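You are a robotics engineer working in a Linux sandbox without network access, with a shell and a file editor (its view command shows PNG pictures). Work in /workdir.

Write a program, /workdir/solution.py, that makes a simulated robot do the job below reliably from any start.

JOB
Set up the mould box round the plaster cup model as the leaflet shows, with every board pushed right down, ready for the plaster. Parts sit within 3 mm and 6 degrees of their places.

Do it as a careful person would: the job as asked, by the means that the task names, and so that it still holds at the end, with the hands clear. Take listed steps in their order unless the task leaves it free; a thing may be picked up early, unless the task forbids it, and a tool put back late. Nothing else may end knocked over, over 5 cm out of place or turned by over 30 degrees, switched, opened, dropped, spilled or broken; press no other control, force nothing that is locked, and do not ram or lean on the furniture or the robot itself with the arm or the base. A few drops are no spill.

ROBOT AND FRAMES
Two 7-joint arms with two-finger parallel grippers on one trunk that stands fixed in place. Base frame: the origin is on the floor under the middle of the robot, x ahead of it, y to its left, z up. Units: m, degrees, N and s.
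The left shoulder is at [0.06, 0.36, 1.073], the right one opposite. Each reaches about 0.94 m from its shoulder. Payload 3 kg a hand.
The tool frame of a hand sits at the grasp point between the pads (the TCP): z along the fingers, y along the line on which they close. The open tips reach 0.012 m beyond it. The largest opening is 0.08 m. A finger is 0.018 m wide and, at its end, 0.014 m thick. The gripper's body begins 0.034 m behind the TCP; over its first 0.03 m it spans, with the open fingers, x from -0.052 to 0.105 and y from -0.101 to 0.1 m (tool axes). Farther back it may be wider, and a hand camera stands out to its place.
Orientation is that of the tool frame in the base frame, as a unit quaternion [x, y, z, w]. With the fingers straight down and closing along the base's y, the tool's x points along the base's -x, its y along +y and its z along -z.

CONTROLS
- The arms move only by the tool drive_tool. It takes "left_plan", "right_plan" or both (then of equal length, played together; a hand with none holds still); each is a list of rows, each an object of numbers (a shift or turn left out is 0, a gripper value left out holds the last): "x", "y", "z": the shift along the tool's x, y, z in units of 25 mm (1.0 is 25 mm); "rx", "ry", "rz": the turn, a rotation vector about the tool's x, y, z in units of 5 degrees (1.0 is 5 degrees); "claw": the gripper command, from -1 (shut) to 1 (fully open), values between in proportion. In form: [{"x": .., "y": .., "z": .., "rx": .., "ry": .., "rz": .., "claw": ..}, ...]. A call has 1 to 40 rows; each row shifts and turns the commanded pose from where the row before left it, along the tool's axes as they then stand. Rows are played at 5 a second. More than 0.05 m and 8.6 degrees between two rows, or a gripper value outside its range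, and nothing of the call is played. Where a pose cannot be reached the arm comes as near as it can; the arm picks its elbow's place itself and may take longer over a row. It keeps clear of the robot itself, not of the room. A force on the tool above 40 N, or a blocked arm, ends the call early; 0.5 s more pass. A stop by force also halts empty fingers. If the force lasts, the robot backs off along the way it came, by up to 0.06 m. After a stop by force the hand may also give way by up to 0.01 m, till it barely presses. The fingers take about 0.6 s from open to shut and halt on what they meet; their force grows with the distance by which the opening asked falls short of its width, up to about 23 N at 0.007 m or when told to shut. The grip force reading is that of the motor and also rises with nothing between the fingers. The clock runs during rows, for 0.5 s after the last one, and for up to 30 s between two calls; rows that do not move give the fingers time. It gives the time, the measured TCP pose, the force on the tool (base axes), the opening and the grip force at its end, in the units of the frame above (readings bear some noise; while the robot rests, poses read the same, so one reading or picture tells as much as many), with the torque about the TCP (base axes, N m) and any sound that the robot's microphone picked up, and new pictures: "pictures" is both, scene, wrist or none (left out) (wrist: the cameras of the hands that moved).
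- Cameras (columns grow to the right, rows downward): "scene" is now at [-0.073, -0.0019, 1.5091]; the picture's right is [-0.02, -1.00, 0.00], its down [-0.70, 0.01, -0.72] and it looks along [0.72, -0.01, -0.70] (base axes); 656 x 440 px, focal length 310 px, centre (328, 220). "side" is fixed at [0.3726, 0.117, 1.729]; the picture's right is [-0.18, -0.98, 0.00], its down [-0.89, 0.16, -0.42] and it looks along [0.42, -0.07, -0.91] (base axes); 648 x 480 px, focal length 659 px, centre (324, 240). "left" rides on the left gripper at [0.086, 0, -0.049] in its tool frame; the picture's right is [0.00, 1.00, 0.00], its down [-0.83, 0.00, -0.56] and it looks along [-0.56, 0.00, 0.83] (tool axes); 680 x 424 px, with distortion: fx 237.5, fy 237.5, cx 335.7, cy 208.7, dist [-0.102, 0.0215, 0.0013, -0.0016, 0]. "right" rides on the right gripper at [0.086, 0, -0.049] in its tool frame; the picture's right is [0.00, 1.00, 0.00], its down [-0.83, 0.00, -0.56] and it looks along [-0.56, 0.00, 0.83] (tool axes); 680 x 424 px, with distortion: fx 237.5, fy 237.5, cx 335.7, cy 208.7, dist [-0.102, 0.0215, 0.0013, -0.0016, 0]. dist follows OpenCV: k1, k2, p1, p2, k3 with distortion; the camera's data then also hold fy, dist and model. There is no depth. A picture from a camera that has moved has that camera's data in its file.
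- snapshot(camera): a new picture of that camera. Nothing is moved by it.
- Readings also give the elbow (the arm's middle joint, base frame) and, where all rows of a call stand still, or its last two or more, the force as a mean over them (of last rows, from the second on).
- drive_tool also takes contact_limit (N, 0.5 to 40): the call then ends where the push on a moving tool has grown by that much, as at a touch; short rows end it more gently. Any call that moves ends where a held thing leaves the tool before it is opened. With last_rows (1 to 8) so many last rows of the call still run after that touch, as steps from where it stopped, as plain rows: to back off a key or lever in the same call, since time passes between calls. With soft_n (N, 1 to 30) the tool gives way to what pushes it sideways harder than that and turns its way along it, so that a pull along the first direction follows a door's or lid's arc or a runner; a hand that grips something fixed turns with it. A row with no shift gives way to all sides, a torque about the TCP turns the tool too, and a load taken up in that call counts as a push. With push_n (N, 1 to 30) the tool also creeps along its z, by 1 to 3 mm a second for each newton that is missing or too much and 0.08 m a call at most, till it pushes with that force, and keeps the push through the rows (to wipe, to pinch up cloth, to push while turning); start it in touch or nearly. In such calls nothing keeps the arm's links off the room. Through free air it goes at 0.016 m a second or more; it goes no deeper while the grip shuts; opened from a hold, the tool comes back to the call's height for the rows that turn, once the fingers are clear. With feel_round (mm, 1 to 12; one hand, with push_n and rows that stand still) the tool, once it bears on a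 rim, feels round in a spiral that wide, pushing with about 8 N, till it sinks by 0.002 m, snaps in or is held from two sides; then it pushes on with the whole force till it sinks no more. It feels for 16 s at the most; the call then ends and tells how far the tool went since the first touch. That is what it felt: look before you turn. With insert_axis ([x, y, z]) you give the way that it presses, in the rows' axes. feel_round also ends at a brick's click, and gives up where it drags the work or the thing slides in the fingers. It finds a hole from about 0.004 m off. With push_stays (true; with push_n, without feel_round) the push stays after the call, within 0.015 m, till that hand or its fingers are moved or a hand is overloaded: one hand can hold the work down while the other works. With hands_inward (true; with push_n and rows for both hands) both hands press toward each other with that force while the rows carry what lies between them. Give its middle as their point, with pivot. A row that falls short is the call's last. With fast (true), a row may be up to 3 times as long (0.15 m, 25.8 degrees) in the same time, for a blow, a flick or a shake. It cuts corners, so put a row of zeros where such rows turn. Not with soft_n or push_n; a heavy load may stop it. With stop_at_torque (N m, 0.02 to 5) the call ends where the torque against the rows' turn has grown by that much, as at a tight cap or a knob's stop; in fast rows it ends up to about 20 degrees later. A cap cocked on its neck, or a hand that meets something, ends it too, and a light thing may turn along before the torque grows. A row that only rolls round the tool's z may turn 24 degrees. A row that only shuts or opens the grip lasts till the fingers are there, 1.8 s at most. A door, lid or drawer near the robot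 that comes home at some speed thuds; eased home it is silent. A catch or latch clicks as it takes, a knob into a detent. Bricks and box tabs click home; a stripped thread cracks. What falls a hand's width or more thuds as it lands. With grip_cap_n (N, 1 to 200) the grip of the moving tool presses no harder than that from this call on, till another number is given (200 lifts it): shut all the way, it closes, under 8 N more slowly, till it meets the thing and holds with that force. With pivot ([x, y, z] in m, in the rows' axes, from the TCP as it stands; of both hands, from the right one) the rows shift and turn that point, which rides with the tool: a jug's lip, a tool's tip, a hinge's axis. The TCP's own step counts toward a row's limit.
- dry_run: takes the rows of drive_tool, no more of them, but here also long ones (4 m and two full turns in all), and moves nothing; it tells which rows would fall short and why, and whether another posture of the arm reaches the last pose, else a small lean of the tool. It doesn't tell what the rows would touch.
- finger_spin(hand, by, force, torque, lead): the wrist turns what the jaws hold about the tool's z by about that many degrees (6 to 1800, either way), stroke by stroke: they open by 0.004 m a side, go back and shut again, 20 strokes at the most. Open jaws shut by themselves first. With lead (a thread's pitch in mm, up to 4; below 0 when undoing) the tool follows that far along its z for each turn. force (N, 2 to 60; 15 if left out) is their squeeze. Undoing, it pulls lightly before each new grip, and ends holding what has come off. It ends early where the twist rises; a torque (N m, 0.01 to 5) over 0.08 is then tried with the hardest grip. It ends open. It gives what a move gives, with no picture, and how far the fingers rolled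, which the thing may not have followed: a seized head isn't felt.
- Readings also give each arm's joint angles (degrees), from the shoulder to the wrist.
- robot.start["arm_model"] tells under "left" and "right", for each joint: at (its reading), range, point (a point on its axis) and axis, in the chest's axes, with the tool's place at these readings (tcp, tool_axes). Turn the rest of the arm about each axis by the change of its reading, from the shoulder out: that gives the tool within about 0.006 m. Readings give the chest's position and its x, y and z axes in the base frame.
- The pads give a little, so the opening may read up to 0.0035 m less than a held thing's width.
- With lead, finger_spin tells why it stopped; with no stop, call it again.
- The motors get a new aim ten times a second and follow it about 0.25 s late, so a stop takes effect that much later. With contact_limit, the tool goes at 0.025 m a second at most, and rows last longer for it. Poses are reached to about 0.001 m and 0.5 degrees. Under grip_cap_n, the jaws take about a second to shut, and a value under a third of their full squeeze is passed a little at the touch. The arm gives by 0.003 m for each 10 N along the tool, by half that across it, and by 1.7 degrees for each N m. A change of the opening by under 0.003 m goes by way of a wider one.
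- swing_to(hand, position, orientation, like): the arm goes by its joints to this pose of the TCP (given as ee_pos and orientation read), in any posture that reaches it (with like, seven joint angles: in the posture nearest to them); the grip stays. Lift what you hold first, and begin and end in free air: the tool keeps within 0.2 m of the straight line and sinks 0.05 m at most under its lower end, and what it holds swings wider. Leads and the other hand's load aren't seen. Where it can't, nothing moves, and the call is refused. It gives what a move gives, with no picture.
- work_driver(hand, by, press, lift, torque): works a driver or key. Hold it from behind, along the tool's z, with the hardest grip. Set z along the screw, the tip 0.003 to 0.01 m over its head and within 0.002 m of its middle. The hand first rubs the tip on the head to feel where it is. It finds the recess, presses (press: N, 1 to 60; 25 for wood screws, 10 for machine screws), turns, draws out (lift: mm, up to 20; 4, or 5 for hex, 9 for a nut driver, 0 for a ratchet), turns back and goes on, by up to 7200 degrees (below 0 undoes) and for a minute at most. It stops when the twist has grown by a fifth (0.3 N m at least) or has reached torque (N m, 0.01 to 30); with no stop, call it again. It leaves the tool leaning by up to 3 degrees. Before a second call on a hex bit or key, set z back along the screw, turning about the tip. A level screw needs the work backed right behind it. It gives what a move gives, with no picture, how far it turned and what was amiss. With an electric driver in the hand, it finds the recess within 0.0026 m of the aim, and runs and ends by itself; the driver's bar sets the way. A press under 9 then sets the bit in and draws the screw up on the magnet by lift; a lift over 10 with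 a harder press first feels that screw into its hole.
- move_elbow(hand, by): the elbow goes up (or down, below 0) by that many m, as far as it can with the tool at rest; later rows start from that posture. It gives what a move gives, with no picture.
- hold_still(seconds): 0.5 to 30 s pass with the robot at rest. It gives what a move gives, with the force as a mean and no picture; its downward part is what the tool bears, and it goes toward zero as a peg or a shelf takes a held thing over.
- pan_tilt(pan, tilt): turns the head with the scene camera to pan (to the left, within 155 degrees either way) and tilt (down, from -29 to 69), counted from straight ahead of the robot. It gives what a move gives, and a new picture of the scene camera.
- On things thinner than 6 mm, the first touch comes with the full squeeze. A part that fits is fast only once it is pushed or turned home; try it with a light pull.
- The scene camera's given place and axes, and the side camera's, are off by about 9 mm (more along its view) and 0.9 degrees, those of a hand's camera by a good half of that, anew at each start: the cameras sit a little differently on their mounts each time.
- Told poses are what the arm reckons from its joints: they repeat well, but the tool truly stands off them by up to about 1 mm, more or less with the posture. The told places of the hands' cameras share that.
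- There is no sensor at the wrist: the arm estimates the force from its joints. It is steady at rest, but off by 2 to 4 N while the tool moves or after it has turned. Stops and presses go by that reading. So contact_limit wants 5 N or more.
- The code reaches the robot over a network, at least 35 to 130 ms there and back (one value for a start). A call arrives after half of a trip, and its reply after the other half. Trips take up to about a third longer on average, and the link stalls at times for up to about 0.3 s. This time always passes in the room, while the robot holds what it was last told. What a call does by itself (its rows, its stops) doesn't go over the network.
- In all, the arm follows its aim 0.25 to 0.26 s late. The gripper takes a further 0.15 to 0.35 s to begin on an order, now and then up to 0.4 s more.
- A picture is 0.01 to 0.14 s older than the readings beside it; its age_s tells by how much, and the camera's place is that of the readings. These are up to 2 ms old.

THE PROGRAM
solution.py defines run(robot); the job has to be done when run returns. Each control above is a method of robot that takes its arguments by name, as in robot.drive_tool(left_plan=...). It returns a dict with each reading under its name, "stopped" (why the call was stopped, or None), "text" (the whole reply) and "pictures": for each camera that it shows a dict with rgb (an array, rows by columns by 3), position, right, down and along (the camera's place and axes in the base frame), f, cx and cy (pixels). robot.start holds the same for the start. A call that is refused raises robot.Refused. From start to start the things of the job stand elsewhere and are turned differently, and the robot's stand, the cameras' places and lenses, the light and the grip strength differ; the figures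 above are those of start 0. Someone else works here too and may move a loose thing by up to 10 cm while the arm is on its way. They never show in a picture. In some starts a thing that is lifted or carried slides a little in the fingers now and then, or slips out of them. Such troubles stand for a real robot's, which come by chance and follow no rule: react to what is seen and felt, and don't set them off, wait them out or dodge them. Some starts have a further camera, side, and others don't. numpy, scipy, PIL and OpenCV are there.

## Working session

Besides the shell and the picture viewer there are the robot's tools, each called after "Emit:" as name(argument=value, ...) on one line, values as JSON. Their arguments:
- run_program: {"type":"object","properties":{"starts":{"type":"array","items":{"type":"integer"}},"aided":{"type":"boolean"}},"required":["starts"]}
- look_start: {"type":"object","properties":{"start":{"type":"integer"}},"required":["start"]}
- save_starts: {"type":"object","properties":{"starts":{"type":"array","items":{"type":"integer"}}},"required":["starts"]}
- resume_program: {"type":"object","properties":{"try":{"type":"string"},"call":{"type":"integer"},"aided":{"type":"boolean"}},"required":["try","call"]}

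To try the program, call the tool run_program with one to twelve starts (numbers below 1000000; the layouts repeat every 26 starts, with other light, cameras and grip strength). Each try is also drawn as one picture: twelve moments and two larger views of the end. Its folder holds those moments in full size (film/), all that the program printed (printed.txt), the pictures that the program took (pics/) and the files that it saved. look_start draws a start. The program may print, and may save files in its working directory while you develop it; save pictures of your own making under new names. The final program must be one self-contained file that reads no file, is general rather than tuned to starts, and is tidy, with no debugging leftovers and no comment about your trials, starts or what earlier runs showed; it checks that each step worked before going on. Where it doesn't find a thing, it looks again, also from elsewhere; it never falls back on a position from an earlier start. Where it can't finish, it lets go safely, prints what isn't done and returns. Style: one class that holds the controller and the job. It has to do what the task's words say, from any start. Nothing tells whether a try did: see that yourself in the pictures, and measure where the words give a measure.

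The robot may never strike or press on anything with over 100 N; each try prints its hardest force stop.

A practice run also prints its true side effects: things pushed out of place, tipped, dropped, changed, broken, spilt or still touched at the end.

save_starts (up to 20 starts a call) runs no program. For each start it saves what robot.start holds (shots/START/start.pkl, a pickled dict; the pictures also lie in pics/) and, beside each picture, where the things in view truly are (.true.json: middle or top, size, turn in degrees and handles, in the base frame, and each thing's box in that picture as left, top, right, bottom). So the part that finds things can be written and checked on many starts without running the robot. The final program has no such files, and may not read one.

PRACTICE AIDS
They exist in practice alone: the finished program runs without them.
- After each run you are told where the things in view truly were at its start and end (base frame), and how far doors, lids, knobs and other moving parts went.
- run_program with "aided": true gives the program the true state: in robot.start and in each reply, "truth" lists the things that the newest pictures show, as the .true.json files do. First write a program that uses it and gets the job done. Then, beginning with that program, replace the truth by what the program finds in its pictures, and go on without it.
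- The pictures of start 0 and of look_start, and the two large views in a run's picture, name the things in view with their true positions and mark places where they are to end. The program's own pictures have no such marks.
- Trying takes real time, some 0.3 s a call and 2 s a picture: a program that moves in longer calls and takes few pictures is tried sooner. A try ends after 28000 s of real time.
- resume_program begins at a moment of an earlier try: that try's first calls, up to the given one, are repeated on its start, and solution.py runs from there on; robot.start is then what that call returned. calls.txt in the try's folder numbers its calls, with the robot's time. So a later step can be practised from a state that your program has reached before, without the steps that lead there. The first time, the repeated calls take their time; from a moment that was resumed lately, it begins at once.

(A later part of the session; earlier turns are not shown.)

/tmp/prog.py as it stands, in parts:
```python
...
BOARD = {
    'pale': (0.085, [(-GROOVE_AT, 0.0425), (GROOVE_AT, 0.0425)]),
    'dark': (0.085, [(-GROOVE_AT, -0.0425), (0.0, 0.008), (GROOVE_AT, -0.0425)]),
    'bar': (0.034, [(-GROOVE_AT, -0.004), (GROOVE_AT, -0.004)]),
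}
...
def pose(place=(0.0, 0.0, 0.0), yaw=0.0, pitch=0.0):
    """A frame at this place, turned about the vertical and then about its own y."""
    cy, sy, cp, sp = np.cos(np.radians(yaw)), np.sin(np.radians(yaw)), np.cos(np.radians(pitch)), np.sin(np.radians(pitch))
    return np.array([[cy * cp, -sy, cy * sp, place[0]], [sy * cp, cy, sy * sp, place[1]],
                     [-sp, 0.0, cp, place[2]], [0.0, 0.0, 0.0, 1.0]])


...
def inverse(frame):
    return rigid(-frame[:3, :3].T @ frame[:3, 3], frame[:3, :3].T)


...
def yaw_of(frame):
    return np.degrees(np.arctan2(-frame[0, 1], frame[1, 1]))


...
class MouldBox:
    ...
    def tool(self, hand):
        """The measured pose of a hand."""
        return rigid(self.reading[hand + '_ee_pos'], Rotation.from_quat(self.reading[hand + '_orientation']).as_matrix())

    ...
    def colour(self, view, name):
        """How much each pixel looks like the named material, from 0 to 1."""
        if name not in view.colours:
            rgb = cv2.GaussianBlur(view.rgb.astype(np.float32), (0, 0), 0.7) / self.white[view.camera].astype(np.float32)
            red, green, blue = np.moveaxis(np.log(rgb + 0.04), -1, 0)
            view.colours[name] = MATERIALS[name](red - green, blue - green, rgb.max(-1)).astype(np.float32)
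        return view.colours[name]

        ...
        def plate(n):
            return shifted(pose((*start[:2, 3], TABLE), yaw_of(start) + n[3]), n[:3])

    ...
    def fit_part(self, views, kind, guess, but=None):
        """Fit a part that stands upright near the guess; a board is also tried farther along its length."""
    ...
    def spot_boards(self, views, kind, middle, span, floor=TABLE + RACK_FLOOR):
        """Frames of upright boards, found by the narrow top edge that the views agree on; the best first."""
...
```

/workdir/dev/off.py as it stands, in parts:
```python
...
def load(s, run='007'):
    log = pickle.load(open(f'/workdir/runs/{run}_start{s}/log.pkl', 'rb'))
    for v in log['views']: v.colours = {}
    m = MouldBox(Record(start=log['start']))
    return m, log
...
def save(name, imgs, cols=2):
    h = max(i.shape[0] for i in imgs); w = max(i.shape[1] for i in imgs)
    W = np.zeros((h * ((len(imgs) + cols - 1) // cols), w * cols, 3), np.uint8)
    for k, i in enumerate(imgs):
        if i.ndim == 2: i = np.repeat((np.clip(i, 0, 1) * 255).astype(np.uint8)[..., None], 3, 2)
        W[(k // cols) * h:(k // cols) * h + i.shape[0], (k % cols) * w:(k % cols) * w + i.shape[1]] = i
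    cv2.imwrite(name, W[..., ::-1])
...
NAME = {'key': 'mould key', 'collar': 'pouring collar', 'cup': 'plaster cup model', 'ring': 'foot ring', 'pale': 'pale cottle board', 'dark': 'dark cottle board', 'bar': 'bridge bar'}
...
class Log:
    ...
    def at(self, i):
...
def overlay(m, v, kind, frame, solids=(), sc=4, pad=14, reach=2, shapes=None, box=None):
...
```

```bash
cd /workdir; ls runs | grep 010 | tr '\n' ' '; ls runs/010_start125; grep -v '^ *\[view' runs/010_start125/notes.txt | cut -c1-190 | sed -n '60,200p'
```

```text
010_start116 010_start117 010_start118 010_start119 010_start120 010_start121 010_start122 010_start123 010_start124 010_start125 010_start126 010_start127 calls.txt
film
film.png
log.pkl
notes.txt
pics
printed.txt
solution.py
 134  215.2 hover key [0.0005 0.     0.    ]
 137  221.0 grasp key False [ 0.0002  0.0003 -0.    ] 0.0174
 138  221.0 taken [-0.0002  0.0001  0.    ] 1.0000
 141  225.9 held 0.0002 1.0000 0.0174
 141  225.9 plate True [0.0001 0.0002 0.0001] -0.0272
 143  227.8 held 0.0000 1.0000 0.0174
 143  227.8 plate True [-0.0002 -0.      0.    ] 0.0174
 146  232.7 PUSH 0 False 0.0001 -0.0040 before [-0.0002 -0.0003  0.0003] [-0.0522  0.037   0.1531] after [-0.0005  0.0003] [-1.8 -0.3  8.2]
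 150  237.6 in place key [ 0.0007 -0.0008] 1.0000 30 0.9830566
 150  237.6 verified True
 150  237.6 STEP collar ('left', 0.25761116458236566, ([-0.   ,  0.   ,  0.014]), 7.016709298534876e-15)
 152  240.8 hover collar [ 0.0003 -0.0009  0.    ]
 154  243.2 hover collar [-0.0002 -0.0001  0.    ]
 157  249.7 grasp collar False [ 0.0006  0.0002 -0.0002] 0.0579
 158  249.7 taken [-0.0004  0.0002  0.    ] 0.9231
 161  254.7 held 0.0001 0.8974 0.0579
 161  254.7 plate True [ 0.0004 -0.0003 -0.0002] -0.1694
 163  256.2 held 0.0001 0.9286 0.0579
 163  256.2 plate True [ 0.0001  0.0003 -0.0002] -0.0208
 167  263.7   ! drive_tool stopped in row 17 (left hand): the force on the tool changed by as much as was asked; the 
 167  263.7 PUSH 0 True 0.0005 -0.0040 before [-0.0002 -0.      0.0003] [ 0.1084  0.1604 -0.2284] after [-0.0001  0.0004] [-1.9  0.4  2. ]
 170  267.2 in place collar [0.0002 0.0002] 0.9167 22 0.9670585
 170  267.2 verified True
 170  267.2 STEP cup ('left', 0.009065157930571133, ([-0.  ,  0.  ,  0.02]), 7.016709298534876e-15)
 172  270.7 hover cup [-0.0002 -0.0002  0.    ]
 174  273.2 hover cup [ 0.     -0.0003  0.    ]
 176  278.4 grasp cup False [-0.0004  0.0001  0.0002] 0.0512
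 177  278.4 taken [-0.0021 -0.0009 -0.    ] 0.5000
 180  283.1 held 0.0022 0.6154 0.0512
 183  290.6 put back [-0.0004  0.0006 -0.0001]
 185  293.7 STEP cup ('left', 0.009097757180465628, ([-0.  ,  0.  ,  0.02]), 7.016709298534876e-15)
 187  296.0 hover cup [ 0.0008 -0.0006  0.    ]
 189  298.4 hover cup [ 0.0001 -0.0001  0.    ]
 191  303.6 grasp cup False [-0.0002 -0.0006 -0.0002] 0.0510
 192  303.6 taken [-0.0002 -0.0008  0.    ] 0.5750
 195  308.2 held 0.0007 0.6154 0.0510
 195  308.2 plate True [-0.0002  0.     -0.0002] 0.1123
 197  309.7 held 0.0007 0.6154 0.0510
 197  309.7 plate True [ 0.0002 -0.     -0.0001] -0.0043
 200  315.4 PUSH 0 False 0.0001 -0.0040 before [0.0001 0.0002 0.0004] [ 0.1817 -0.0575 -0.0371] after [-0.0004  0.0005] [-0.7  0.1  6.9]
 204  320.4 in place cup [ 0.0003 -0.0001] 1.0000 48 1.0
 204  320.4 verified True
 204  320.4 slide cup top [-0.072 -0.036  0.   ] ('left', 0.0020416215861804674)
 209  330.2 grasp cup top False [-0.0004  0.0001  0.0001] 0.0488
 210  332.6 slid [4.7 3.4 1.6]
 214  337.1 STEP ring ('left', 0.33914508110739827, ([-0.   ,  0.   ,  0.014]), 7.016709298534876e-15)
 216  341.3 hover ring [-0.0004 -0.0001  0.    ]
 218  343.7 hover ring [-0.     -0.0002  0.    ]
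 222  351.1 grasp ring False [-0.      0.0001 -0.0002] 0.0290
 223  351.1 taken [-0.0005  0.      0.    ] 1.0000
 225  355.1   ! drive_tool stopped in row 9 (left hand): the held thing left the tool; the commanded pose is now the 
 239  372.5 survey {} [0.7132 0.0704]
 239  372.5 STEP ring ('left', 0.33900394858123123, ([-0.   ,  0.   ,  0.014]), 7.016709298534876e-15)
 241  383.3 hover ring [-0.0005 -0.0005  0.    ]
 243  385.9 hover ring [0.0002 0.0001 0.    ]
 245  390.6 grasp ring False [-0.0005  0.      0.    ] 0.0290
 246  390.6 taken [-0.0007 -0.0001  0.    ] 0.8438
 249  396.1 held 0.0001 0.6562 0.0290
 249  396.1 plate True [ 0.0005 -0.0001 -0.0001] -0.0546
 251  397.7 held 0.0001 0.7500 0.0290
 251  397.7 plate True [0.     0.0001 0.    ] 0.0060
 257  405.7   ! drive_tool stopped in row 8 (left hand): the force on the tool changed by as much as was asked; the c
 257  405.7 PUSH 0 True 0.0001 -0.0040 before [-0.     -0.0004 -0.0006] [ 0.2553 -0.0213 -0.2034] after [-0.0005 -0.0002] [-0.1 -0.2  1.5]
 260  409.0 in place ring [0.0004 0.0005] 1.0000 28 1.0
 260  409.0 verified True
 260  409.0 slide cup top [-0.042 -0.03   0.   ] ('left', 0.0018486170543249587)
 266  419.7 grasp cup top False [ 0.0001  0.0008 -0.0009] 0.0482
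 267  421.7 slid [5.5 6.7 2.3]
 272  427.3 STEP pale ('right', 2.282189788016327, ([-0.   ,  0.   ,  0.079]), 7.016709298534876e-15)
 278  440.6 hover pale [0.0003 0.0002 0.    ]
 280  443.3 hover pale [-0.      0.0002  0.    ]
 285  450.9 grasp pale False [-0.0004 -0.0003  0.    ] 0.0086
 286  450.9 taken [-0.0001 -0.0004  0.0001] 0.9562
 289  456.4 held 0.0006 0.9420 0.0086
 289  456.4 plate True [ 0.0009  0.0003 -0.    ] 0.0030
 291  458.3 held 0.0006 0.9493 0.0086
 291  458.3 plate True [-0.0003  0.0001 -0.0003] -0.0515
 294  462.8 PUSH 0 False 0.0028 -0.0030 before [-0.0005 -0.0006  0.0001] [-0.1582  0.0711 -0.2542] after [-0.0008 -0.0016] [-0.9  0.6  8.4]
 296  464.7 held 0.0018 0.9481 0.0086
 296  464.7 plate True [ 0.0002 -0.     -0.    ] 0.0005
 298  468.1 PUSH 1 False 0.0005 -0.0030 before [-0.0004  0.      0.0004] [-0.1582  0.0711 -0.2537] after [-0.0008 -0.0009] [-1.5 -1.7  7.9]
 302  472.9 in place pale [ 0. -0.] 0.9341 156 1.0
 302  472.9 verified True
 305  479.0 pressed pale 0.0000 0.0010 [-3.6 -4.6 23.3]
 308  482.9 home True
 308  482.9 STEP pale ('right', 2.342593778719534, ([-0.   ,  0.   ,  0.079]), 7.016709298534876e-15)
 311  487.7 hover pale [0.0004 0.0003 0.    ]
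 313  490.5 hover pale [-0.0001 -0.0004  0.    ]
 318  497.9 grasp pale False [-0.0003 -0.0003 -0.0001] 0.0086
 319  497.9 taken [-0.0004  0.0002  0.0003] 0.9640
 322  504.1 held 0.0005 0.9130 0.0085
 322  504.1 plate True [-0.0002  0.0001  0.0003] 0.1246
 324  506.1 held 0.0005 0.9130 0.0085
 324  506.1 plate True [ 0.0001  0.0002 -0.0002] -0.0329
 327  510.6 PUSH 0 False 0.0003 -0.0030 before [ 0.0003 -0.0002  0.0003] [-0.2032 -0.0888  0.1147] after [-0.0002 -0.0001] [-2.1 -1.1  5. ]
 331  515.5 in place pale [-0.     -0.0001] 0.9162 153 1.0
 331  515.5 verified True
 334  521.6 pressed pale 0.0000 0.0007 [-3.9 -7.  24. ]
 337  525.2 home True
 337  525.2 STEP dark ('right', 0.28311188250644836, ([-0.009,  0.   ,  0.079]), 7.016709298534876e-15)
 339  529.7 hover dark [0.004  0.0001 0.    ]
 341  532.8 hover dark [ 0.     -0.0004  0.    ]
 347  541.4 grasp dark False [-0.0001 -0.0002 -0.0002] 0.0086
 348  541.4 taken [0.0028 0.0004 0.0002] 0.9244
 351  547.6 held 0.0004 0.9664 0.0086
 351  547.6 plate True [ 0.0003  0.0003 -0.0001] -0.1616
 353  549.3 held 0.0007 0.9748 0.0086
 353  549.3 plate True [ 0.0005 -0.0005 -0.    ] 0.0082
 356  555.9 PUSH 0 False 0.0005 0.0470 before [-0.0001  0.0002  0.0004] [ 0.1295  0.2155 -0.134 ] after [-0.0004 -0.0001] [ 1.3  1.9 -1.3]
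 357  555.9 held 0.0005 0.9160 0.0086
 357  555.9 plate True [-0.0003  0.0004  0.    ] -0.0256
 360  560.5 PUSH 0 False 0.0056 0.0365 before [ 0.0004 -0.0003 -0.0001] [ 0.1296  0.2155 -0.1596] after [-0.0003 -0.0005] [-1.8 -2.6  7.3]
 362  562.1 held 0.0005 0.8992 0.0086
 362  562.1 plate True [ 0.0001 -0.0001 -0.    ] 0.0649
 364  565.4 PUSH 1 False 0.0055 0.0365 before [ 0.0002 -0.0003 -0.0002] [ 0.1295  0.2156 -0.0947] after [-0.0005 -0.0004] [-1.7  0.1  7.4]
 366  567.1 held 0.0006 0.8824 0.0086
 366  567.1 plate True [ 0.0002 -0.0001 -0.0001] -0.0013
 370  572.6   ! drive_tool stopped in row 6 (right hand): the force on the tool changed by as much as was asked; the 
 370  572.6 PUSH 2 True 0.0051 0.0365 before [0.0006 0.0002 0.0004] [ 0.1295  0.2156 -0.096 ] after [-0.0003  0.0003] [-0.4 -0.2 -0.4]
 372  574.1 held 0.0007 0.8655 0.0086
 372  574.1 plate True [-0.0002 -0.0001  0.    ] -0.0475
 374  577.5 PUSH 3 False 0.0056 0.0365 before [-0.0006  0.0004 -0.0003] [ 0.1296  0.2155 -0.1435] after [-0.0015  0.0007] [-1.2 -1.6  8.6]
 376  579.1 held 0.0007 0.9076 0.0086
 376  579.1 plate True [ 0.0002 -0.      0.0001] -0.0245
 379  583.6 PUSH 4 False 0.0054 0.0365 before [ 0.0004 -0.     -0.0003] [ 0.1295  0.2155 -0.0544] after [-0.0006  0.0004] [-1.4 -0.5  8. ]
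 381  585.3 held 0.0007 0.8992 0.0086
 381  585.3 plate True [ 0.0001  0.0002 -0.0002] 0.0752
 384  589.7 PUSH 5 False 0.0059 0.0365 before [-0.0001 -0.0004  0.0005] [ 0.1295  0.2156 -0.0927] after [-0.0005 -0.0003] [-1.9 -2.9  7.3]
 386  591.4 held 0.0007 0.8992 0.0086
 386  591.4 plate True [-0.0003 -0.0007  0.    ] -0.2078
 388  594.8   ! drive_tool stopped in row 6 (right hand): the force on the tool changed by as much as was asked; the 
 388  594.8 PUSH 6 True 0.0051 0.0365 before [0.0003 0.0004 0.0004] [ 0.1299  0.2153 -0.3005] after [-0.0005  0.0005] [ 0.4 -0.1  0.1]
 390  596.2 held 0.0008 0.8739 0.0086
 390  596.2 plate True [0.0001 0.001  0.    ] 0.2683
 392  599.6 PUSH 7 False 0.0056 0.0365 before [-0.0005 -0.0001 -0.0005] [ 0.1294  0.2156 -0.0322] after [-0.0011 -0.0001] [-0.5 -3.   7.2]
 396  610.3 put back [-0.0012  0.0007 -0.0002]
 398  613.5 STEP dark ('right', 0.28354048377771524, ([-0.009,  0.   ,  0.079]), 7.016709298534876e-15)
 400  615.8 hover dark [0.0009 0.0002 0.    ]
 402  618.8 hover dark [-0.0029 -0.0013  0.    ]
 406  625.1 grasp dark False [ 0.0006  0.0005 -0.0003] 0.0086
 407  625.1 taken [-0.0001  0.0007  0.0003] 0.9583
```

```bash
cd /workdir; grep -v '^ *\[view' runs/010_start125/notes.txt | sed -n '196,600p' | grep -v ' held \| plate True' | sed 's/before.*after/after/' | cut -c1-150 | head -150
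```

```text
 398  613.5 STEP dark ('right', 0.28354048377771524, ([-0.009,  0.   ,  0.079]), 7.016709298534876e-15)
 400  615.8 hover dark [0.0009 0.0002 0.    ]
 402  618.8 hover dark [-0.0029 -0.0013  0.    ]
 406  625.1 grasp dark False [ 0.0006  0.0005 -0.0003] 0.0086
 407  625.1 taken [-0.0001  0.0007  0.0003] 0.9583
 413  640.1   ! drive_tool stopped in row 11 (right hand): the force on the tool changed by as much as was asked; the
 413  640.1 put back [-0.0003  0.     -0.0046]
 415  643.4 STEP dark ('right', 0.28350812805172226, ([-0.009,  0.   ,  0.079]), 7.016709298534876e-15)
 417  645.7 hover dark [0.0008 0.0009 0.    ]
 419  648.7 hover dark [-0.0029 -0.0011  0.    ]
 424  656.1 grasp dark False [-0.0001  0.0005 -0.0001] 0.0086
 425  656.1 taken [-0.001   0.0011  0.0003] 0.9328
 435  673.0 PUSH 8 False -0.0001 0.0470 after [-0.0002  0.0001] [-2.3  1.2 -1.4]
 438  676.4 PUSH 8 False 0.0032 0.0365 after [-0.0011 -0.0001] [1.  1.3 4.4]
 440  678.0 plate False [0. 0. 0.] 0.0000
 444  684.7   ! drive_tool stopped in row 6 (right hand): the force on the tool changed by as much as was asked; the 
 444  684.7 PUSH 9 True 0.0062 0.0365 after [-0.0014  0.0002] [ 0.9 -1.1  1.7]
 446  686.2 plate False [0. 0. 0.] 0.0000
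 450  692.3 PUSH 10 False 0.0050 0.0365 after [-0.0009  0.0005] [ 1.6 -1.8  7.3]
 452  694.0 plate False [0. 0. 0.] 0.0000
 454  697.9 PUSH 11 False 0.0047 0.0365 after [-0.0007  0.0002] [2.4 0.  6.9]
 456  699.6 plate False [0. 0. 0.] 0.0000
 460  705.7 PUSH 12 False 0.0064 0.0365 after [-0.0016 -0.0006] [-2.  -3.8  7. ]
 462  707.4 plate False [0. 0. 0.] 0.0000
 468  715.6 PUSH 13 False 0.0056 0.0365 after [-0.0003 -0.0013] [ 0.4  5.6 10. ]
 470  717.3 plate False [0. 0. 0.] 0.0000
 475  724.6 PUSH 14 False 0.0058 0.0365 after [-0.002   0.0002] [-1.5 -3.   7. ]
 477  726.3 plate False [0. 0. 0.] 0.0000
 479  730.4 PUSH 15 False 0.0058 0.0365 after [-0.0025 -0.0001] [-0.1 -3.   7.6]
 483  740.9   ! drive_tool stopped in row 12 (right hand): the force on the tool changed by as much as was asked; the
 483  740.9 put back [-0.0004 -0.0006 -0.0003]
 485  743.8 STEP dark ('right', 0.28426629729761144, ([-0.009,  0.   ,  0.079]), 7.016709298534876e-15)
 487  746.2 hover dark [0.0038 0.0007 0.    ]
 489  749.4 hover dark [-0.0032 -0.0011  0.    ]
 493  755.8 grasp dark False [-0.0001  0.0001  0.0002] 0.0086
 494  755.8 taken [-0.0001  0.0005  0.0003] 0.9339
 497  762.0 plate False [0. 0. 0.] 0.0000
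 499  764.4 plate False [0. 0. 0.] 0.0000
 502  771.8 PUSH 16 False 0.0003 0.0470 after [-0.0002  0.0003] [ 0.2  1.3 -2.9]
 503  771.8 plate False [0. 0. 0.] 0.0000
 505  775.8 PUSH 16 False 0.0060 0.0365 after [-0.0016  0.0001] [ 0.5 -0.1  8.2]
 507  777.5 plate False [0. 0. 0.] 0.0000
 509  781.5 PUSH 17 False 0.0057 0.0365 after [-0.0012  0.    ] [-1.4  0.4  7.9]
 511  783.2 plate False [0. 0. 0.] 0.0000
 515  789.5 PUSH 18 False 0.0059 0.0365 after [-0.0006 -0.0002] [-2.2 -1.9  6.8]
 517  791.1 plate False [0. 0. 0.] 0.0000
 521  797.5   ! drive_tool stopped in row 6 (right hand): the force on the tool changed by as much as was asked; the 
 521  797.5 PUSH 19 True 0.0058 0.0365 after [-0.0013 -0.0002] [-0.3 -0.9  0.9]
 523  799.0 plate False [0. 0. 0.] 0.0000
 526  804.0 PUSH 20 False 0.0049 0.0365 after [-0.0003 -0.0004] [-2.2 -2.3  7.9]
 528  805.6 plate False [0. 0. 0.] 0.0000
 534  814.0 PUSH 21 False 0.0050 0.0365 after [-0.0009 -0.0005] [-0.2  4.2  7.3]
 536  815.7 plate False [0. 0. 0.] 0.0000
 542  824.0   ! drive_tool stopped in row 6 (right hand): the force on the tool changed by as much as was asked; the 
 542  824.0 PUSH 22 True 0.0050 0.0365 after [-0.0003 -0.0003] [-1.2  0.3  2.2]
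 544  825.5 plate False [0. 0. 0.] 0.0000
 546  829.6 PUSH 23 False 0.0049 0.0365 after [-0.0006 -0.    ] [-3.  -1.5  8. ]
 552  841.6   ! drive_tool stopped in row 9 (right hand): the force on the tool changed by as much as was asked; the 
 552  841.6 put back [-0.0003  0.0002 -0.015 ]
 554  844.9 STEP dark ('right', 0.2841543726244975, ([-0.009,  0.   ,  0.079]), 7.016709298534876e-15)
 556  847.2 hover dark [0.0033 0.0023 0.    ]
 558  850.3 hover dark [-0.0032 -0.001   0.    ]
 561  855.7 grasp dark False [0.0001 0.0001 0.0001] 0.0086
 562  855.7 taken [-0.0003  0.0005  0.0003] 0.9339
 565  861.9 plate False [0. 0. 0.] 0.0000
 567  864.2 plate False [0. 0. 0.] 0.0000
 570  871.7 PUSH 24 False 0.0002 0.0470 after [-0.0001  0.0004] [-0.7  3.   0.2]
 571  871.7 plate False [0. 0. 0.] 0.0000
 573  875.7 PUSH 24 False 0.0048 0.0365 after [-0.0007  0.0001] [-1.7 -0.2  5.2]
 575  877.4 plate False [0. 0. 0.] 0.0000
 580  884.7 PUSH 25 False 0.0049 0.0365 after [-0.0011  0.0002] [-2. -1.  6.]
 582  886.4 plate False [0. 0. 0.] 0.0000
 586  892.7 PUSH 26 False 0.0051 0.0365 after [-0.0007 -0.0003] [-2.5 -5.4  6.7]
 588  894.3 plate False [0. 0. 0.] 0.0000
 594  902.5 PUSH 27 False 0.0051 0.0365 after [-0.0008 -0.0008] [2.1 5.5 8. ]
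 596  904.2 plate False [0. 0. 0.] 0.0000
 602  912.3 PUSH 28 False 0.0049 0.0365 after [ 0.0002 -0.0005] [-1.5 -1.   6.5]
 604  914.1 plate False [0. 0. 0.] 0.0000
 607  919.2 PUSH 29 False 0.0049 0.0365 after [-0.0009 -0.0001] [-1.1 -1.8  5. ]
 609  920.9 plate False [0. 0. 0.] 0.0000
 611  924.8 PUSH 30 False 0.0049 0.0365 after [-0.0007 -0.0006] [ 0.  -1.6  6.5]
 613  926.4 plate False [0. 0. 0.] 0.0000
 615  930.4 PUSH 31 False 0.0049 0.0365 after [-0.0011 -0.    ] [-1.4 -1.3  6.3]
 621  943.1 put back [ 0.     -0.0002 -0.0004]
 623  946.0 STEP dark ('right', 0.28425999883946385, ([-0.009,  0.   ,  0.079]), 7.016709298534876e-15)
 625  948.3 hover dark [0.0036 0.0013 0.    ]
 627  950.9 hover dark [ 0.0002 -0.0003  0.    ]
 632  958.7 grasp dark False [ 0.0003 -0.0002  0.0005] 0.0088
 633  958.7 taken [0.003  0.0003 0.0003] 0.9244
 636  964.8 plate False [0. 0. 0.] 0.0000
 638  967.0 plate False [0. 0. 0.] 0.0000
 641  974.0 PUSH 32 False 0.0007 0.0470 after [-0.0003  0.0004] [-0.2  1.2  0.6]
 642  974.0 plate False [0. 0. 0.] 0.0000
 644  977.7 PUSH 32 False 0.0049 0.0365 after [-0.0009  0.0006] [-2.3 -2.8  4.7]
 646  979.4 plate False [0. 0. 0.] 0.0000
 650  985.4   ! drive_tool stopped in row 6 (right hand): the force on the tool changed by as much as was asked; the 
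 650  985.4 PUSH 33 True 0.0049 0.0365 after [-0.001  -0.0005] [-1.1  1.2  1. ]
 652  986.9 plate False [0. 0. 0.] 0.0000
 658  995.1 PUSH 34 False 0.0049 0.0365 after [-0.0006 -0.0001] [-3.8 -1.8  5.1]
 660  996.8 plate False [0. 0. 0.] 0.0000
 664 1002.8 PUSH 35 False 0.0046 0.0365 after [-0.0008 -0.0007] [-1.9  1.8  4.7]
 666 1004.5 plate False [0. 0. 0.] 0.0000
 668 1008.3 PUSH 36 False 0.0051 0.0365 after [-0.0016  0.    ] [-1.4  1.   5.4]
 670 1010.0 plate False [0. 0. 0.] 0.0000
 674 1015.9 PUSH 37 False 0.0046 0.0365 after [ 0.0004 -0.0005] [-3.1 -2.9  5.9]
 676 1017.6 plate False [0. 0. 0.] 0.0000
 681 1024.7 PUSH 38 False 0.0052 0.0365 after [-0.0011 -0.0003] [-1.3 -2.1  5.8]
 683 1026.3 plate False [0. 0. 0.] 0.0000
 688 1033.4 PUSH 39 False 0.0047 0.0365 after [ 0.     -0.0001] [-2.  -1.8  5.1]
 694 1045.3   ! drive_tool stopped in row 8 (right hand): the force on the tool changed by as much as was asked; the 
 694 1045.3 put back [ 0.0009 -0.0002 -0.015 ]
 696 1048.3 STEP dark ('right', 0.28392378645413896, ([-0.009,  0.   ,  0.079]), 7.016709298534876e-15)
 698 1050.6 hover dark [-0.0009 -0.0008  0.    ]
 700 1053.2 hover dark [-0.0024 -0.0008  0.    ]
 703 1058.5 grasp dark False [-0.0003 -0.0003  0.0001] 0.0086
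 704 1058.5 taken [-0.0003  0.0002  0.0003] 0.9504
 707 1064.8 plate False [0. 0. 0.] 0.0000
 709 1067.3 plate False [0. 0. 0.] 0.0000
 712 1074.5 PUSH 40 False 0.0006 0.0470 after [-0.      0.0007] [-0.1 -1.1  0.4]
 713 1074.5 plate False [0. 0. 0.] 0.0000
 716 1079.6 PUSH 40 False 0.0055 0.0365 after [-0.0005 -0.0001] [-3.5 -4.   6.7]
 718 1081.2 plate False [0. 0. 0.] 0.0000
 724 1089.5   ! drive_tool stopped in row 6 (right hand): the force on the tool changed by as much as was asked; the 
 724 1089.5 PUSH 41 True 0.0050 0.0365 after [-0.0014 -0.0012] [-1.7  0.9  1.3]
 726 1091.0 plate False [0. 0. 0.] 0.0000
 728 1094.9 PUSH 42 False 0.0050 0.0365 after [-0.001  -0.0007] [-0.4 -0.1  8. ]
 730 1096.5 plate False [0. 0. 0.] 0.0000
 732 1100.4   ! drive_tool stopped in row 6 (right hand): the force on the tool changed by as much as was asked; the 
 732 1100.4 PUSH 43 True 0.0049 0.0365 after [-0.0007 -0.0003] [-1.7 -0.2  2. ]
 734 1101.9 plate False [0. 0. 0.] 0.0000
 736 1105.8 PUSH 44 False 0.0049 0.0365 after [-0.0016 -0.0002] [-2.  -1.4  8.2]
 738 1107.4 plate False [0. 0. 0.] 0.0000
 740 1111.5 PUSH 45 False 0.0052 0.0365 after [-0.001   0.0002] [-2.3  1.7  5.5]
 742 1113.2 plate False [0. 0. 0.] 0.0000
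 745 1118.1 PUSH 46 False 0.0049 0.0365 after [-0.0005 -0.0002] [-3.7 -3.4  6.7]
 747 1119.7 plate False [0. 0. 0.] 0.0000
 751 1125.8 PUSH 47 False 0.0049 0.0365 after [-0.0011 -0.0004] [-1.2  2.9  7. ]
 753 1132.2   ! drive_tool  heard: thud, thud, thud, thud
 757 1137.6   ! drive_tool stopped in row 8 (right hand): the force on the tool changed by as much as was asked; the 
 757 1137.6 put back [ 0.0012 -0.0001 -0.0149]
 759 1140.5 STEP dark ('right', 0.284188393027508, ([-0.009,  0.   ,  0.079]), 7.016709298534876e-15)
 761 1142.8 hover dark None
 763 1145.8 hover dark None
 775 1160.5 survey {'dark': 2, 'bar': 1} [0.6768 0.0451]
 785 1177.5 survey {'dark': 2, 'bar': 1} [0.6768 0.0451]
 795 1200.7 survey {'dark': 2, 'bar': 1} [0.6768 0.0451]
```

View /workdir/runs/010_start125/film.png

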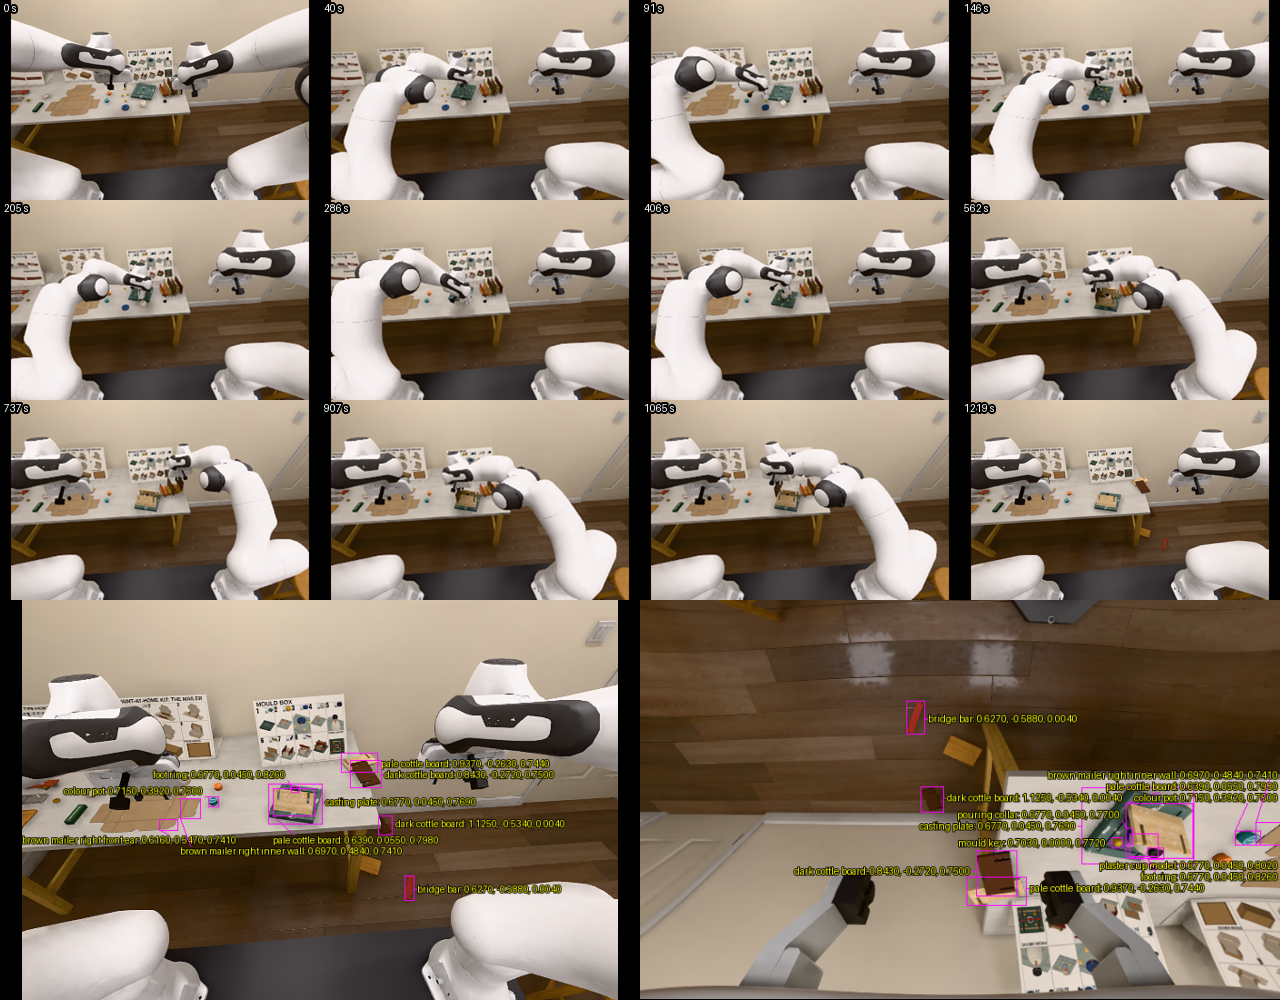

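```bash
cd /workdir/dev; grep -n -A1 -B1 'STEP dark\|hover dark\|taken' ../runs/010_start125/notes.txt | sed -n '/STEP dark/,$p' | grep view | head -12; cat > t21.py <<'E'
from off import *
L=Log(10,125)
for i,e in enumerate(L.log):
    if 336<e['call']<428 and (e['call']<352 or e['call']>395):
        m,v=L.at(i)
        print(i,e['call'],[(p.frame[:3,3].round(4),round(yaw_of(p.frame),1)) for p in m.loose if p.kind=='dark'],[(t['centre'],t['yaw'],t['tilt']) for t in e['truth'] if t['name']==NAME['dark']])
E
python t21.py
```

```text
254-      [view 94 call 339]
256-      [view 95 call 341]
259-      [view 96 call 348]
261-      [view 97 call 351]
304-      [view 107 call 400]
306-      [view 108 call 402]
309-      [view 109 call 407]
311-      [view 110 call 410]
316-      [view 111 call 417]
318-      [view 112 call 419]
321-      [view 113 call 425]
323-      [view 114 call 428]
94 339 [(array([ 0.8068, -0.1565,  0.746 ]), np.float64(13.0)), (array([ 0.8235, -0.2275,  0.746 ]), np.float64(13.5))] [([0.807, -0.157, 0.788], 13.0, 0), ([0.824, -0.229, 0.788], 13.0, 0)]
95 341 [(array([ 0.8068, -0.1565,  0.746 ]), np.float64(13.0)), (array([ 0.8276, -0.2274,  0.746 ]), np.float64(13.5))] [([0.807, -0.157, 0.788], 13.0, 0), ([0.824, -0.229, 0.788], 13.0, 0)]
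96 348 [(array([ 0.8068, -0.1565,  0.746 ]), np.float64(13.0))] [([0.807, -0.157, 0.788], 13.0, 0), ([0.824, -0.229, 0.789], 13.0, 0)]
97 351 [(array([ 0.8068, -0.1565,  0.746 ]), np.float64(13.0))] [([0.807, -0.157, 0.788], 13.0, 0), ([0.688, 0.104, 0.905], -15.0, 0)]
107 400 [(array([ 0.8068, -0.1565,  0.746 ]), np.float64(13.0)), (array([ 0.8276, -0.2278,  0.746 ]), np.float64(13.2))] [([0.807, -0.157, 0.788], 13.0, 0), ([0.825, -0.229, 0.788], 13.0, 0)]
108 402 [(array([ 0.8068, -0.1565,  0.746 ]), np.float64(13.0)), (array([ 0.8285, -0.2275,  0.746 ]), np.float64(13.4))] [([0.807, -0.157, 0.788], 13.0, 0), ([0.825, -0.229, 0.788], 13.0, 0)]
109 407 [(array([ 0.8068, -0.1565,  0.746 ]), np.float64(13.0))] [([0.807, -0.157, 0.788], 13.0, 0), ([0.825, -0.229, 0.788], 13.0, 0)]
110 410 [(array([ 0.8068, -0.1565,  0.746 ]), np.float64(13.0))] [([0.807, -0.157, 0.788], 13.0, 0), ([0.694, 0.102, 0.904], -16.0, 1)]
111 417 [(array([ 0.8068, -0.1565,  0.746 ]), np.float64(13.0)), (array([ 0.8255, -0.2289,  0.746 ]), np.float64(13.2))] [([0.807, -0.157, 0.788], 13.0, 0), ([0.824, -0.229, 0.788], 13.0, 0)]
112 419 [(array([ 0.8068, -0.1565,  0.746 ]), np.float64(13.0)), (array([ 0.8263, -0.228 ,  0.746 ]), np.float64(13.4))] [([0.807, -0.157, 0.788], 13.0, 0), ([0.824, -0.229, 0.788], 13.0, 0)]
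113 425 [(array([ 0.8068, -0.1565,  0.746 ]), np.float64(13.0))] [([0.807, -0.157, 0.788], 13.0, 0), ([0.824, -0.23, 0.788], 13.0, 0)]
```

```bash
cd /workdir/dev; cat > t21.py <<'E'
from off import *
L=Log(10,125)
m,v=L.at(96); fr=v.tool@inverse(m.load.grip)
tr=pose((0.8238,-0.2288,0.746),13.2)
ims=[]
for i in (94,95,96):
    m,v=L.at(i)
    for f in (fr,tr):
        ims.append(overlay(m,v,'dark',f,sc=2,pad=40))
save('/tmp/m.png',ims,2)
E
python t21.py
```

```text
(no output)
```

View /tmp/m.png

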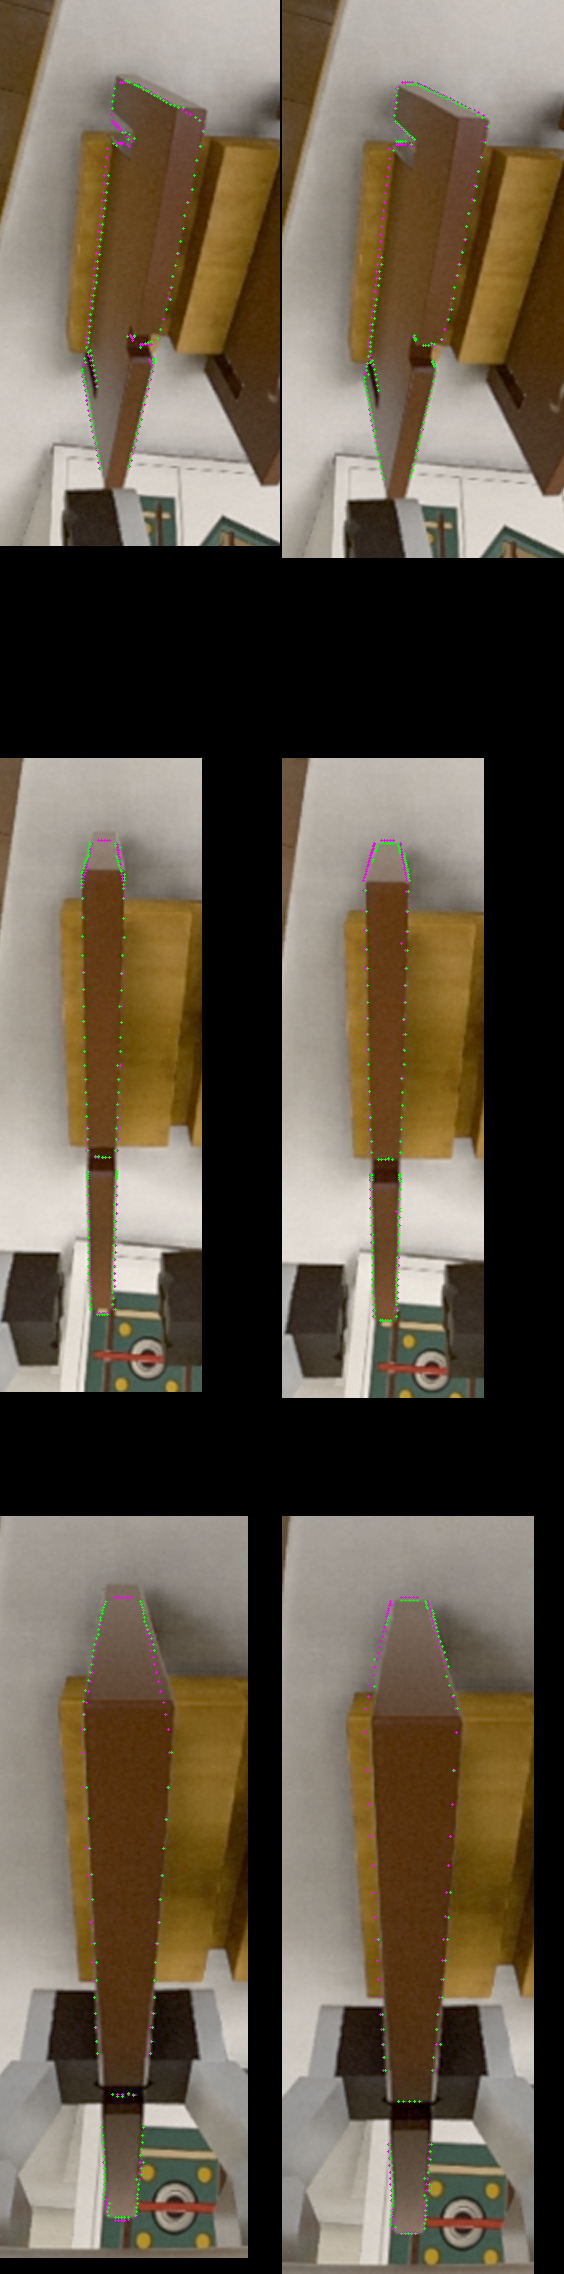

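```bash
cd /workdir; for f in runs/009_start*/notes.txt runs/010_start*/notes.txt; do grep -v '^ *\[view' $f | grep -B2 'left the tool\|LOST' | grep 'taken\|left the tool\|LOST\|grasp' | sed "s|^|$(dirname $f | cut -c6-) |" | cut -c1-130; done; grep -v '^ *\[view' runs/010_start127/notes.txt | cut -c1-150 | head -12;  grep -v '^ *\[view' runs/010_start127/notes.txt | cut -c1-150 | tail -8
```

```text
009_start107  132  189.3 grasp collar False [0.0005 0.0004 0.0003] 0.0574
009_start107  133  189.3 taken [ 0.0005 -0.0001] 0.8718
009_start107  135  191.8   ! drive_tool stopped in row 3 (left hand): the held thing left the tool; the commanded pose is now the 
009_start114  313  436.5 grasp dark False [-0.0003 -0.0002  0.    ] 0.0084
009_start114  314  436.5 taken [ 0.0001  0.      0.0003 -0.0026 -0.0064 -0.0012] 0.9103
009_start114  316  439.0   ! drive_tool stopped in row 2 (right hand): the held thing left the tool; the commanded pose is now the
009_start115  364  508.8 grasp bar False [ 0.0003  0.0002 -0.0003] 0.0084
009_start115  365  508.8 taken [-0.0006 -0.0004  0.0004 -0.      0.0003  0.001 ] 1.0000
009_start115  367  512.3   ! drive_tool stopped in row 7 (right hand): the held thing left the tool; the commanded pose is now the
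010_start116  276  432.3 grasp dark False [-0.0005  0.0001  0.0003] 0.0086
010_start116  277  432.3 taken [-0.0014 -0.0001  0.0006] 0.8843
010_start116  279  434.9   ! drive_tool stopped in row 1 (right hand): the held thing left the tool; the commanded pose is now the
010_start116  414  648.5 grasp bar False [ 0.0003 -0.0004  0.0002] 0.0083
010_start116  415  648.5 taken [ 0.     -0.0001 -0.0001] 0.9306
010_start116  417  651.0   ! drive_tool stopped in row 1 (right hand): the held thing left the tool; the commanded pose is now the
010_start121  325  481.0 taken [-0.0001 -0.0006  0.0001] 0.9248
010_start121  329  488.7   ! drive_tool stopped in row 7 (right hand): the held thing left the tool; the commanded pose is now the
010_start123  186  285.1 grasp collar False [-0.0005  0.0001  0.0002] 0.0581
010_start123  187  285.1 taken [-0.0003  0.0003  0.    ] 0.8500
010_start123  188  287.4   ! drive_tool stopped in row 4 (left hand): the held thing left the tool; the commanded pose is now the 
010_start123  400  622.9 grasp dark False [0.0004 0.0003 0.0001] 0.0088
010_start123  401  622.9 taken [-0.0017  0.0007  0.0005] 0.8908
010_start123  403  625.6   ! drive_tool stopped in row 2 (right hand): the held thing left the tool; the commanded pose is now the
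010_start125  222  351.1 grasp ring False [-0.      0.0001 -0.0002] 0.0290
010_start125  223  351.1 taken [-0.0005  0.      0.    ] 1.0000
010_start125  225  355.1   ! drive_tool stopped in row 9 (left hand): the held thing left the tool; the commanded pose is now the 
010_start126  398  605.6 grasp dark False [-0.0004  0.0005 -0.0001] 0.0088
010_start126  399  605.6 taken [-0.002   0.0008  0.0006] 0.9244
010_start126  401  608.0   ! drive_tool stopped in row 1 (right hand): the held thing left the tool; the commanded pose is now the
  12   18.3 calibrated right True [0.8135 0.0945 0.7398] -4.8328
  24   41.0 calibrated left True [0.8142 0.0931 0.7401] -5.2445
  35   55.1 survey {'pale': 2} [0.814  0.0925]
  45   78.7 survey {'pale': 2} [0.8136 0.0923]
  55  105.4 survey {'pale': 2} [0.8146 0.0931]
  55  105.4 slide spindle [-0.066  0.     0.   ] ('left', 0.40001961023927357)
  60  135.3 grasp spindle False [-0.0002  0.0001  0.0003] 0.0118
  61  137.5 slid [ 3.9 -0.2  1.2]
  64  141.0 STEP key ('left', 0.32324465922278856, ([-0.   ,  0.   ,  0.014]), 7.016709298534876e-15)
  66  144.3 hover key [-0.0008  0.0009  0.    ]
  68  146.7 hover key [-0.0001  0.0002  0.    ]
  71  152.4 grasp key False [-0.0008 -0.0001  0.0001] 0.0181
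 386  721.8 survey {'pale': 1} [0.749 0.092]
 396  744.6 survey {'pale': 2} [0.7492 0.0929]
 407  770.1 survey {'pale': 2} [0.7496 0.0926]
 417  791.7 survey {'pale': 2} [0.7489 0.0926]
 427  815.9 survey {'pale': 2} [0.7493 0.0926]
 438  841.5 survey {'pale': 2} [0.7494 0.093 ]
 448  862.1 survey {'pale': 2} [0.749  0.0924]
 458  891.6 survey {'pale': 2} [0.7492 0.0929]
```

```bash
cd /workdir/dev; cat > t22.py <<'E'
from off import *
L=Log(10,127)
idx=[i for i,e in enumerate(L.log)]
for i in range(10,16): print(i,L.log[i]['call'],L.log[i]['view'].tool[:3,3].round(2))
m,_=L.at(15); views=[L.at(i)[1] for i in range(10,15)]
print({t['name']:(t['centre'],t['yaw']) for i in range(10,15) for t in L.log[i]['truth'] if 'board' in t['name'] or 'bar' in t['name']})
m.loose=[]
for kind in BOARD:
    for f in m.spot_boards(views,kind,m.plate[:3,3],0.4):
        fit=m.fit_part(views,kind,f)
        print(kind,f[:3,3],yaw_of(f),fit.frame[:3,3],fit.share)
save('/tmp/m.png',[views[1].rgb,m.colour(views[1],'pale top'),views[2].rgb,m.colour(views[2],'pale top')],2)
print(m.white)
E
python t22.py
```

```text
10 27 [0.71 0.26 1.04]
11 29 [0.54 0.17 1.04]
12 31 [ 0.54 -0.01  1.04]
13 33 [ 0.66 -0.06  1.04]
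14 35 [0.74 0.11 1.04]
15 37 [0.75 0.19 1.04]
{'pale cottle board': ([0.804, -0.172, 0.788], 10.0), 'dark cottle board': ([0.811, -0.208, 0.788], 10.0), 'bridge bar': ([0.784, -0.063, 0.763], 10.0), 'board rack': ([0.797, -0.135, 0.751], -80.0)}
pale [ 0.836  -0.2895  0.746 ] 90.0 [ 0.8304 -0.2399  0.746 ] 0.21042830540037244
pale [ 0.906  -0.2255  0.746 ] 174.0 [ 0.8661 -0.2138  0.746 ] 0.2580037664783427
dark [ 0.794  -0.1375  0.746 ] 12.0 [ 0.7967 -0.1377  0.746 ] 0.7314662273476112
dark [ 0.81   -0.2095  0.746 ] 12.0 [ 0.8097 -0.2107  0.746 ] 0.6934579439252336
dark [ 0.498  -0.3335  0.746 ] 93.0 [ 0.4977 -0.3797  0.746 ] 0.3064516129032258
dark [ 0.654  -0.3715  0.746 ] 90.0 [ 0.6555 -0.3517  0.746 ] 0.22
bar [ 0.78   -0.0635  0.746 ] 9.0 [ 0.784  -0.0647  0.746 ] 0.946927374301676
{'scene': array([255., 254., 252.]), 'right': array([197.4487, 180.1562, 165.0537], dtype=float32), 'left': array([254.625 , 238.3125, 210.7754], dtype=float32)}
```

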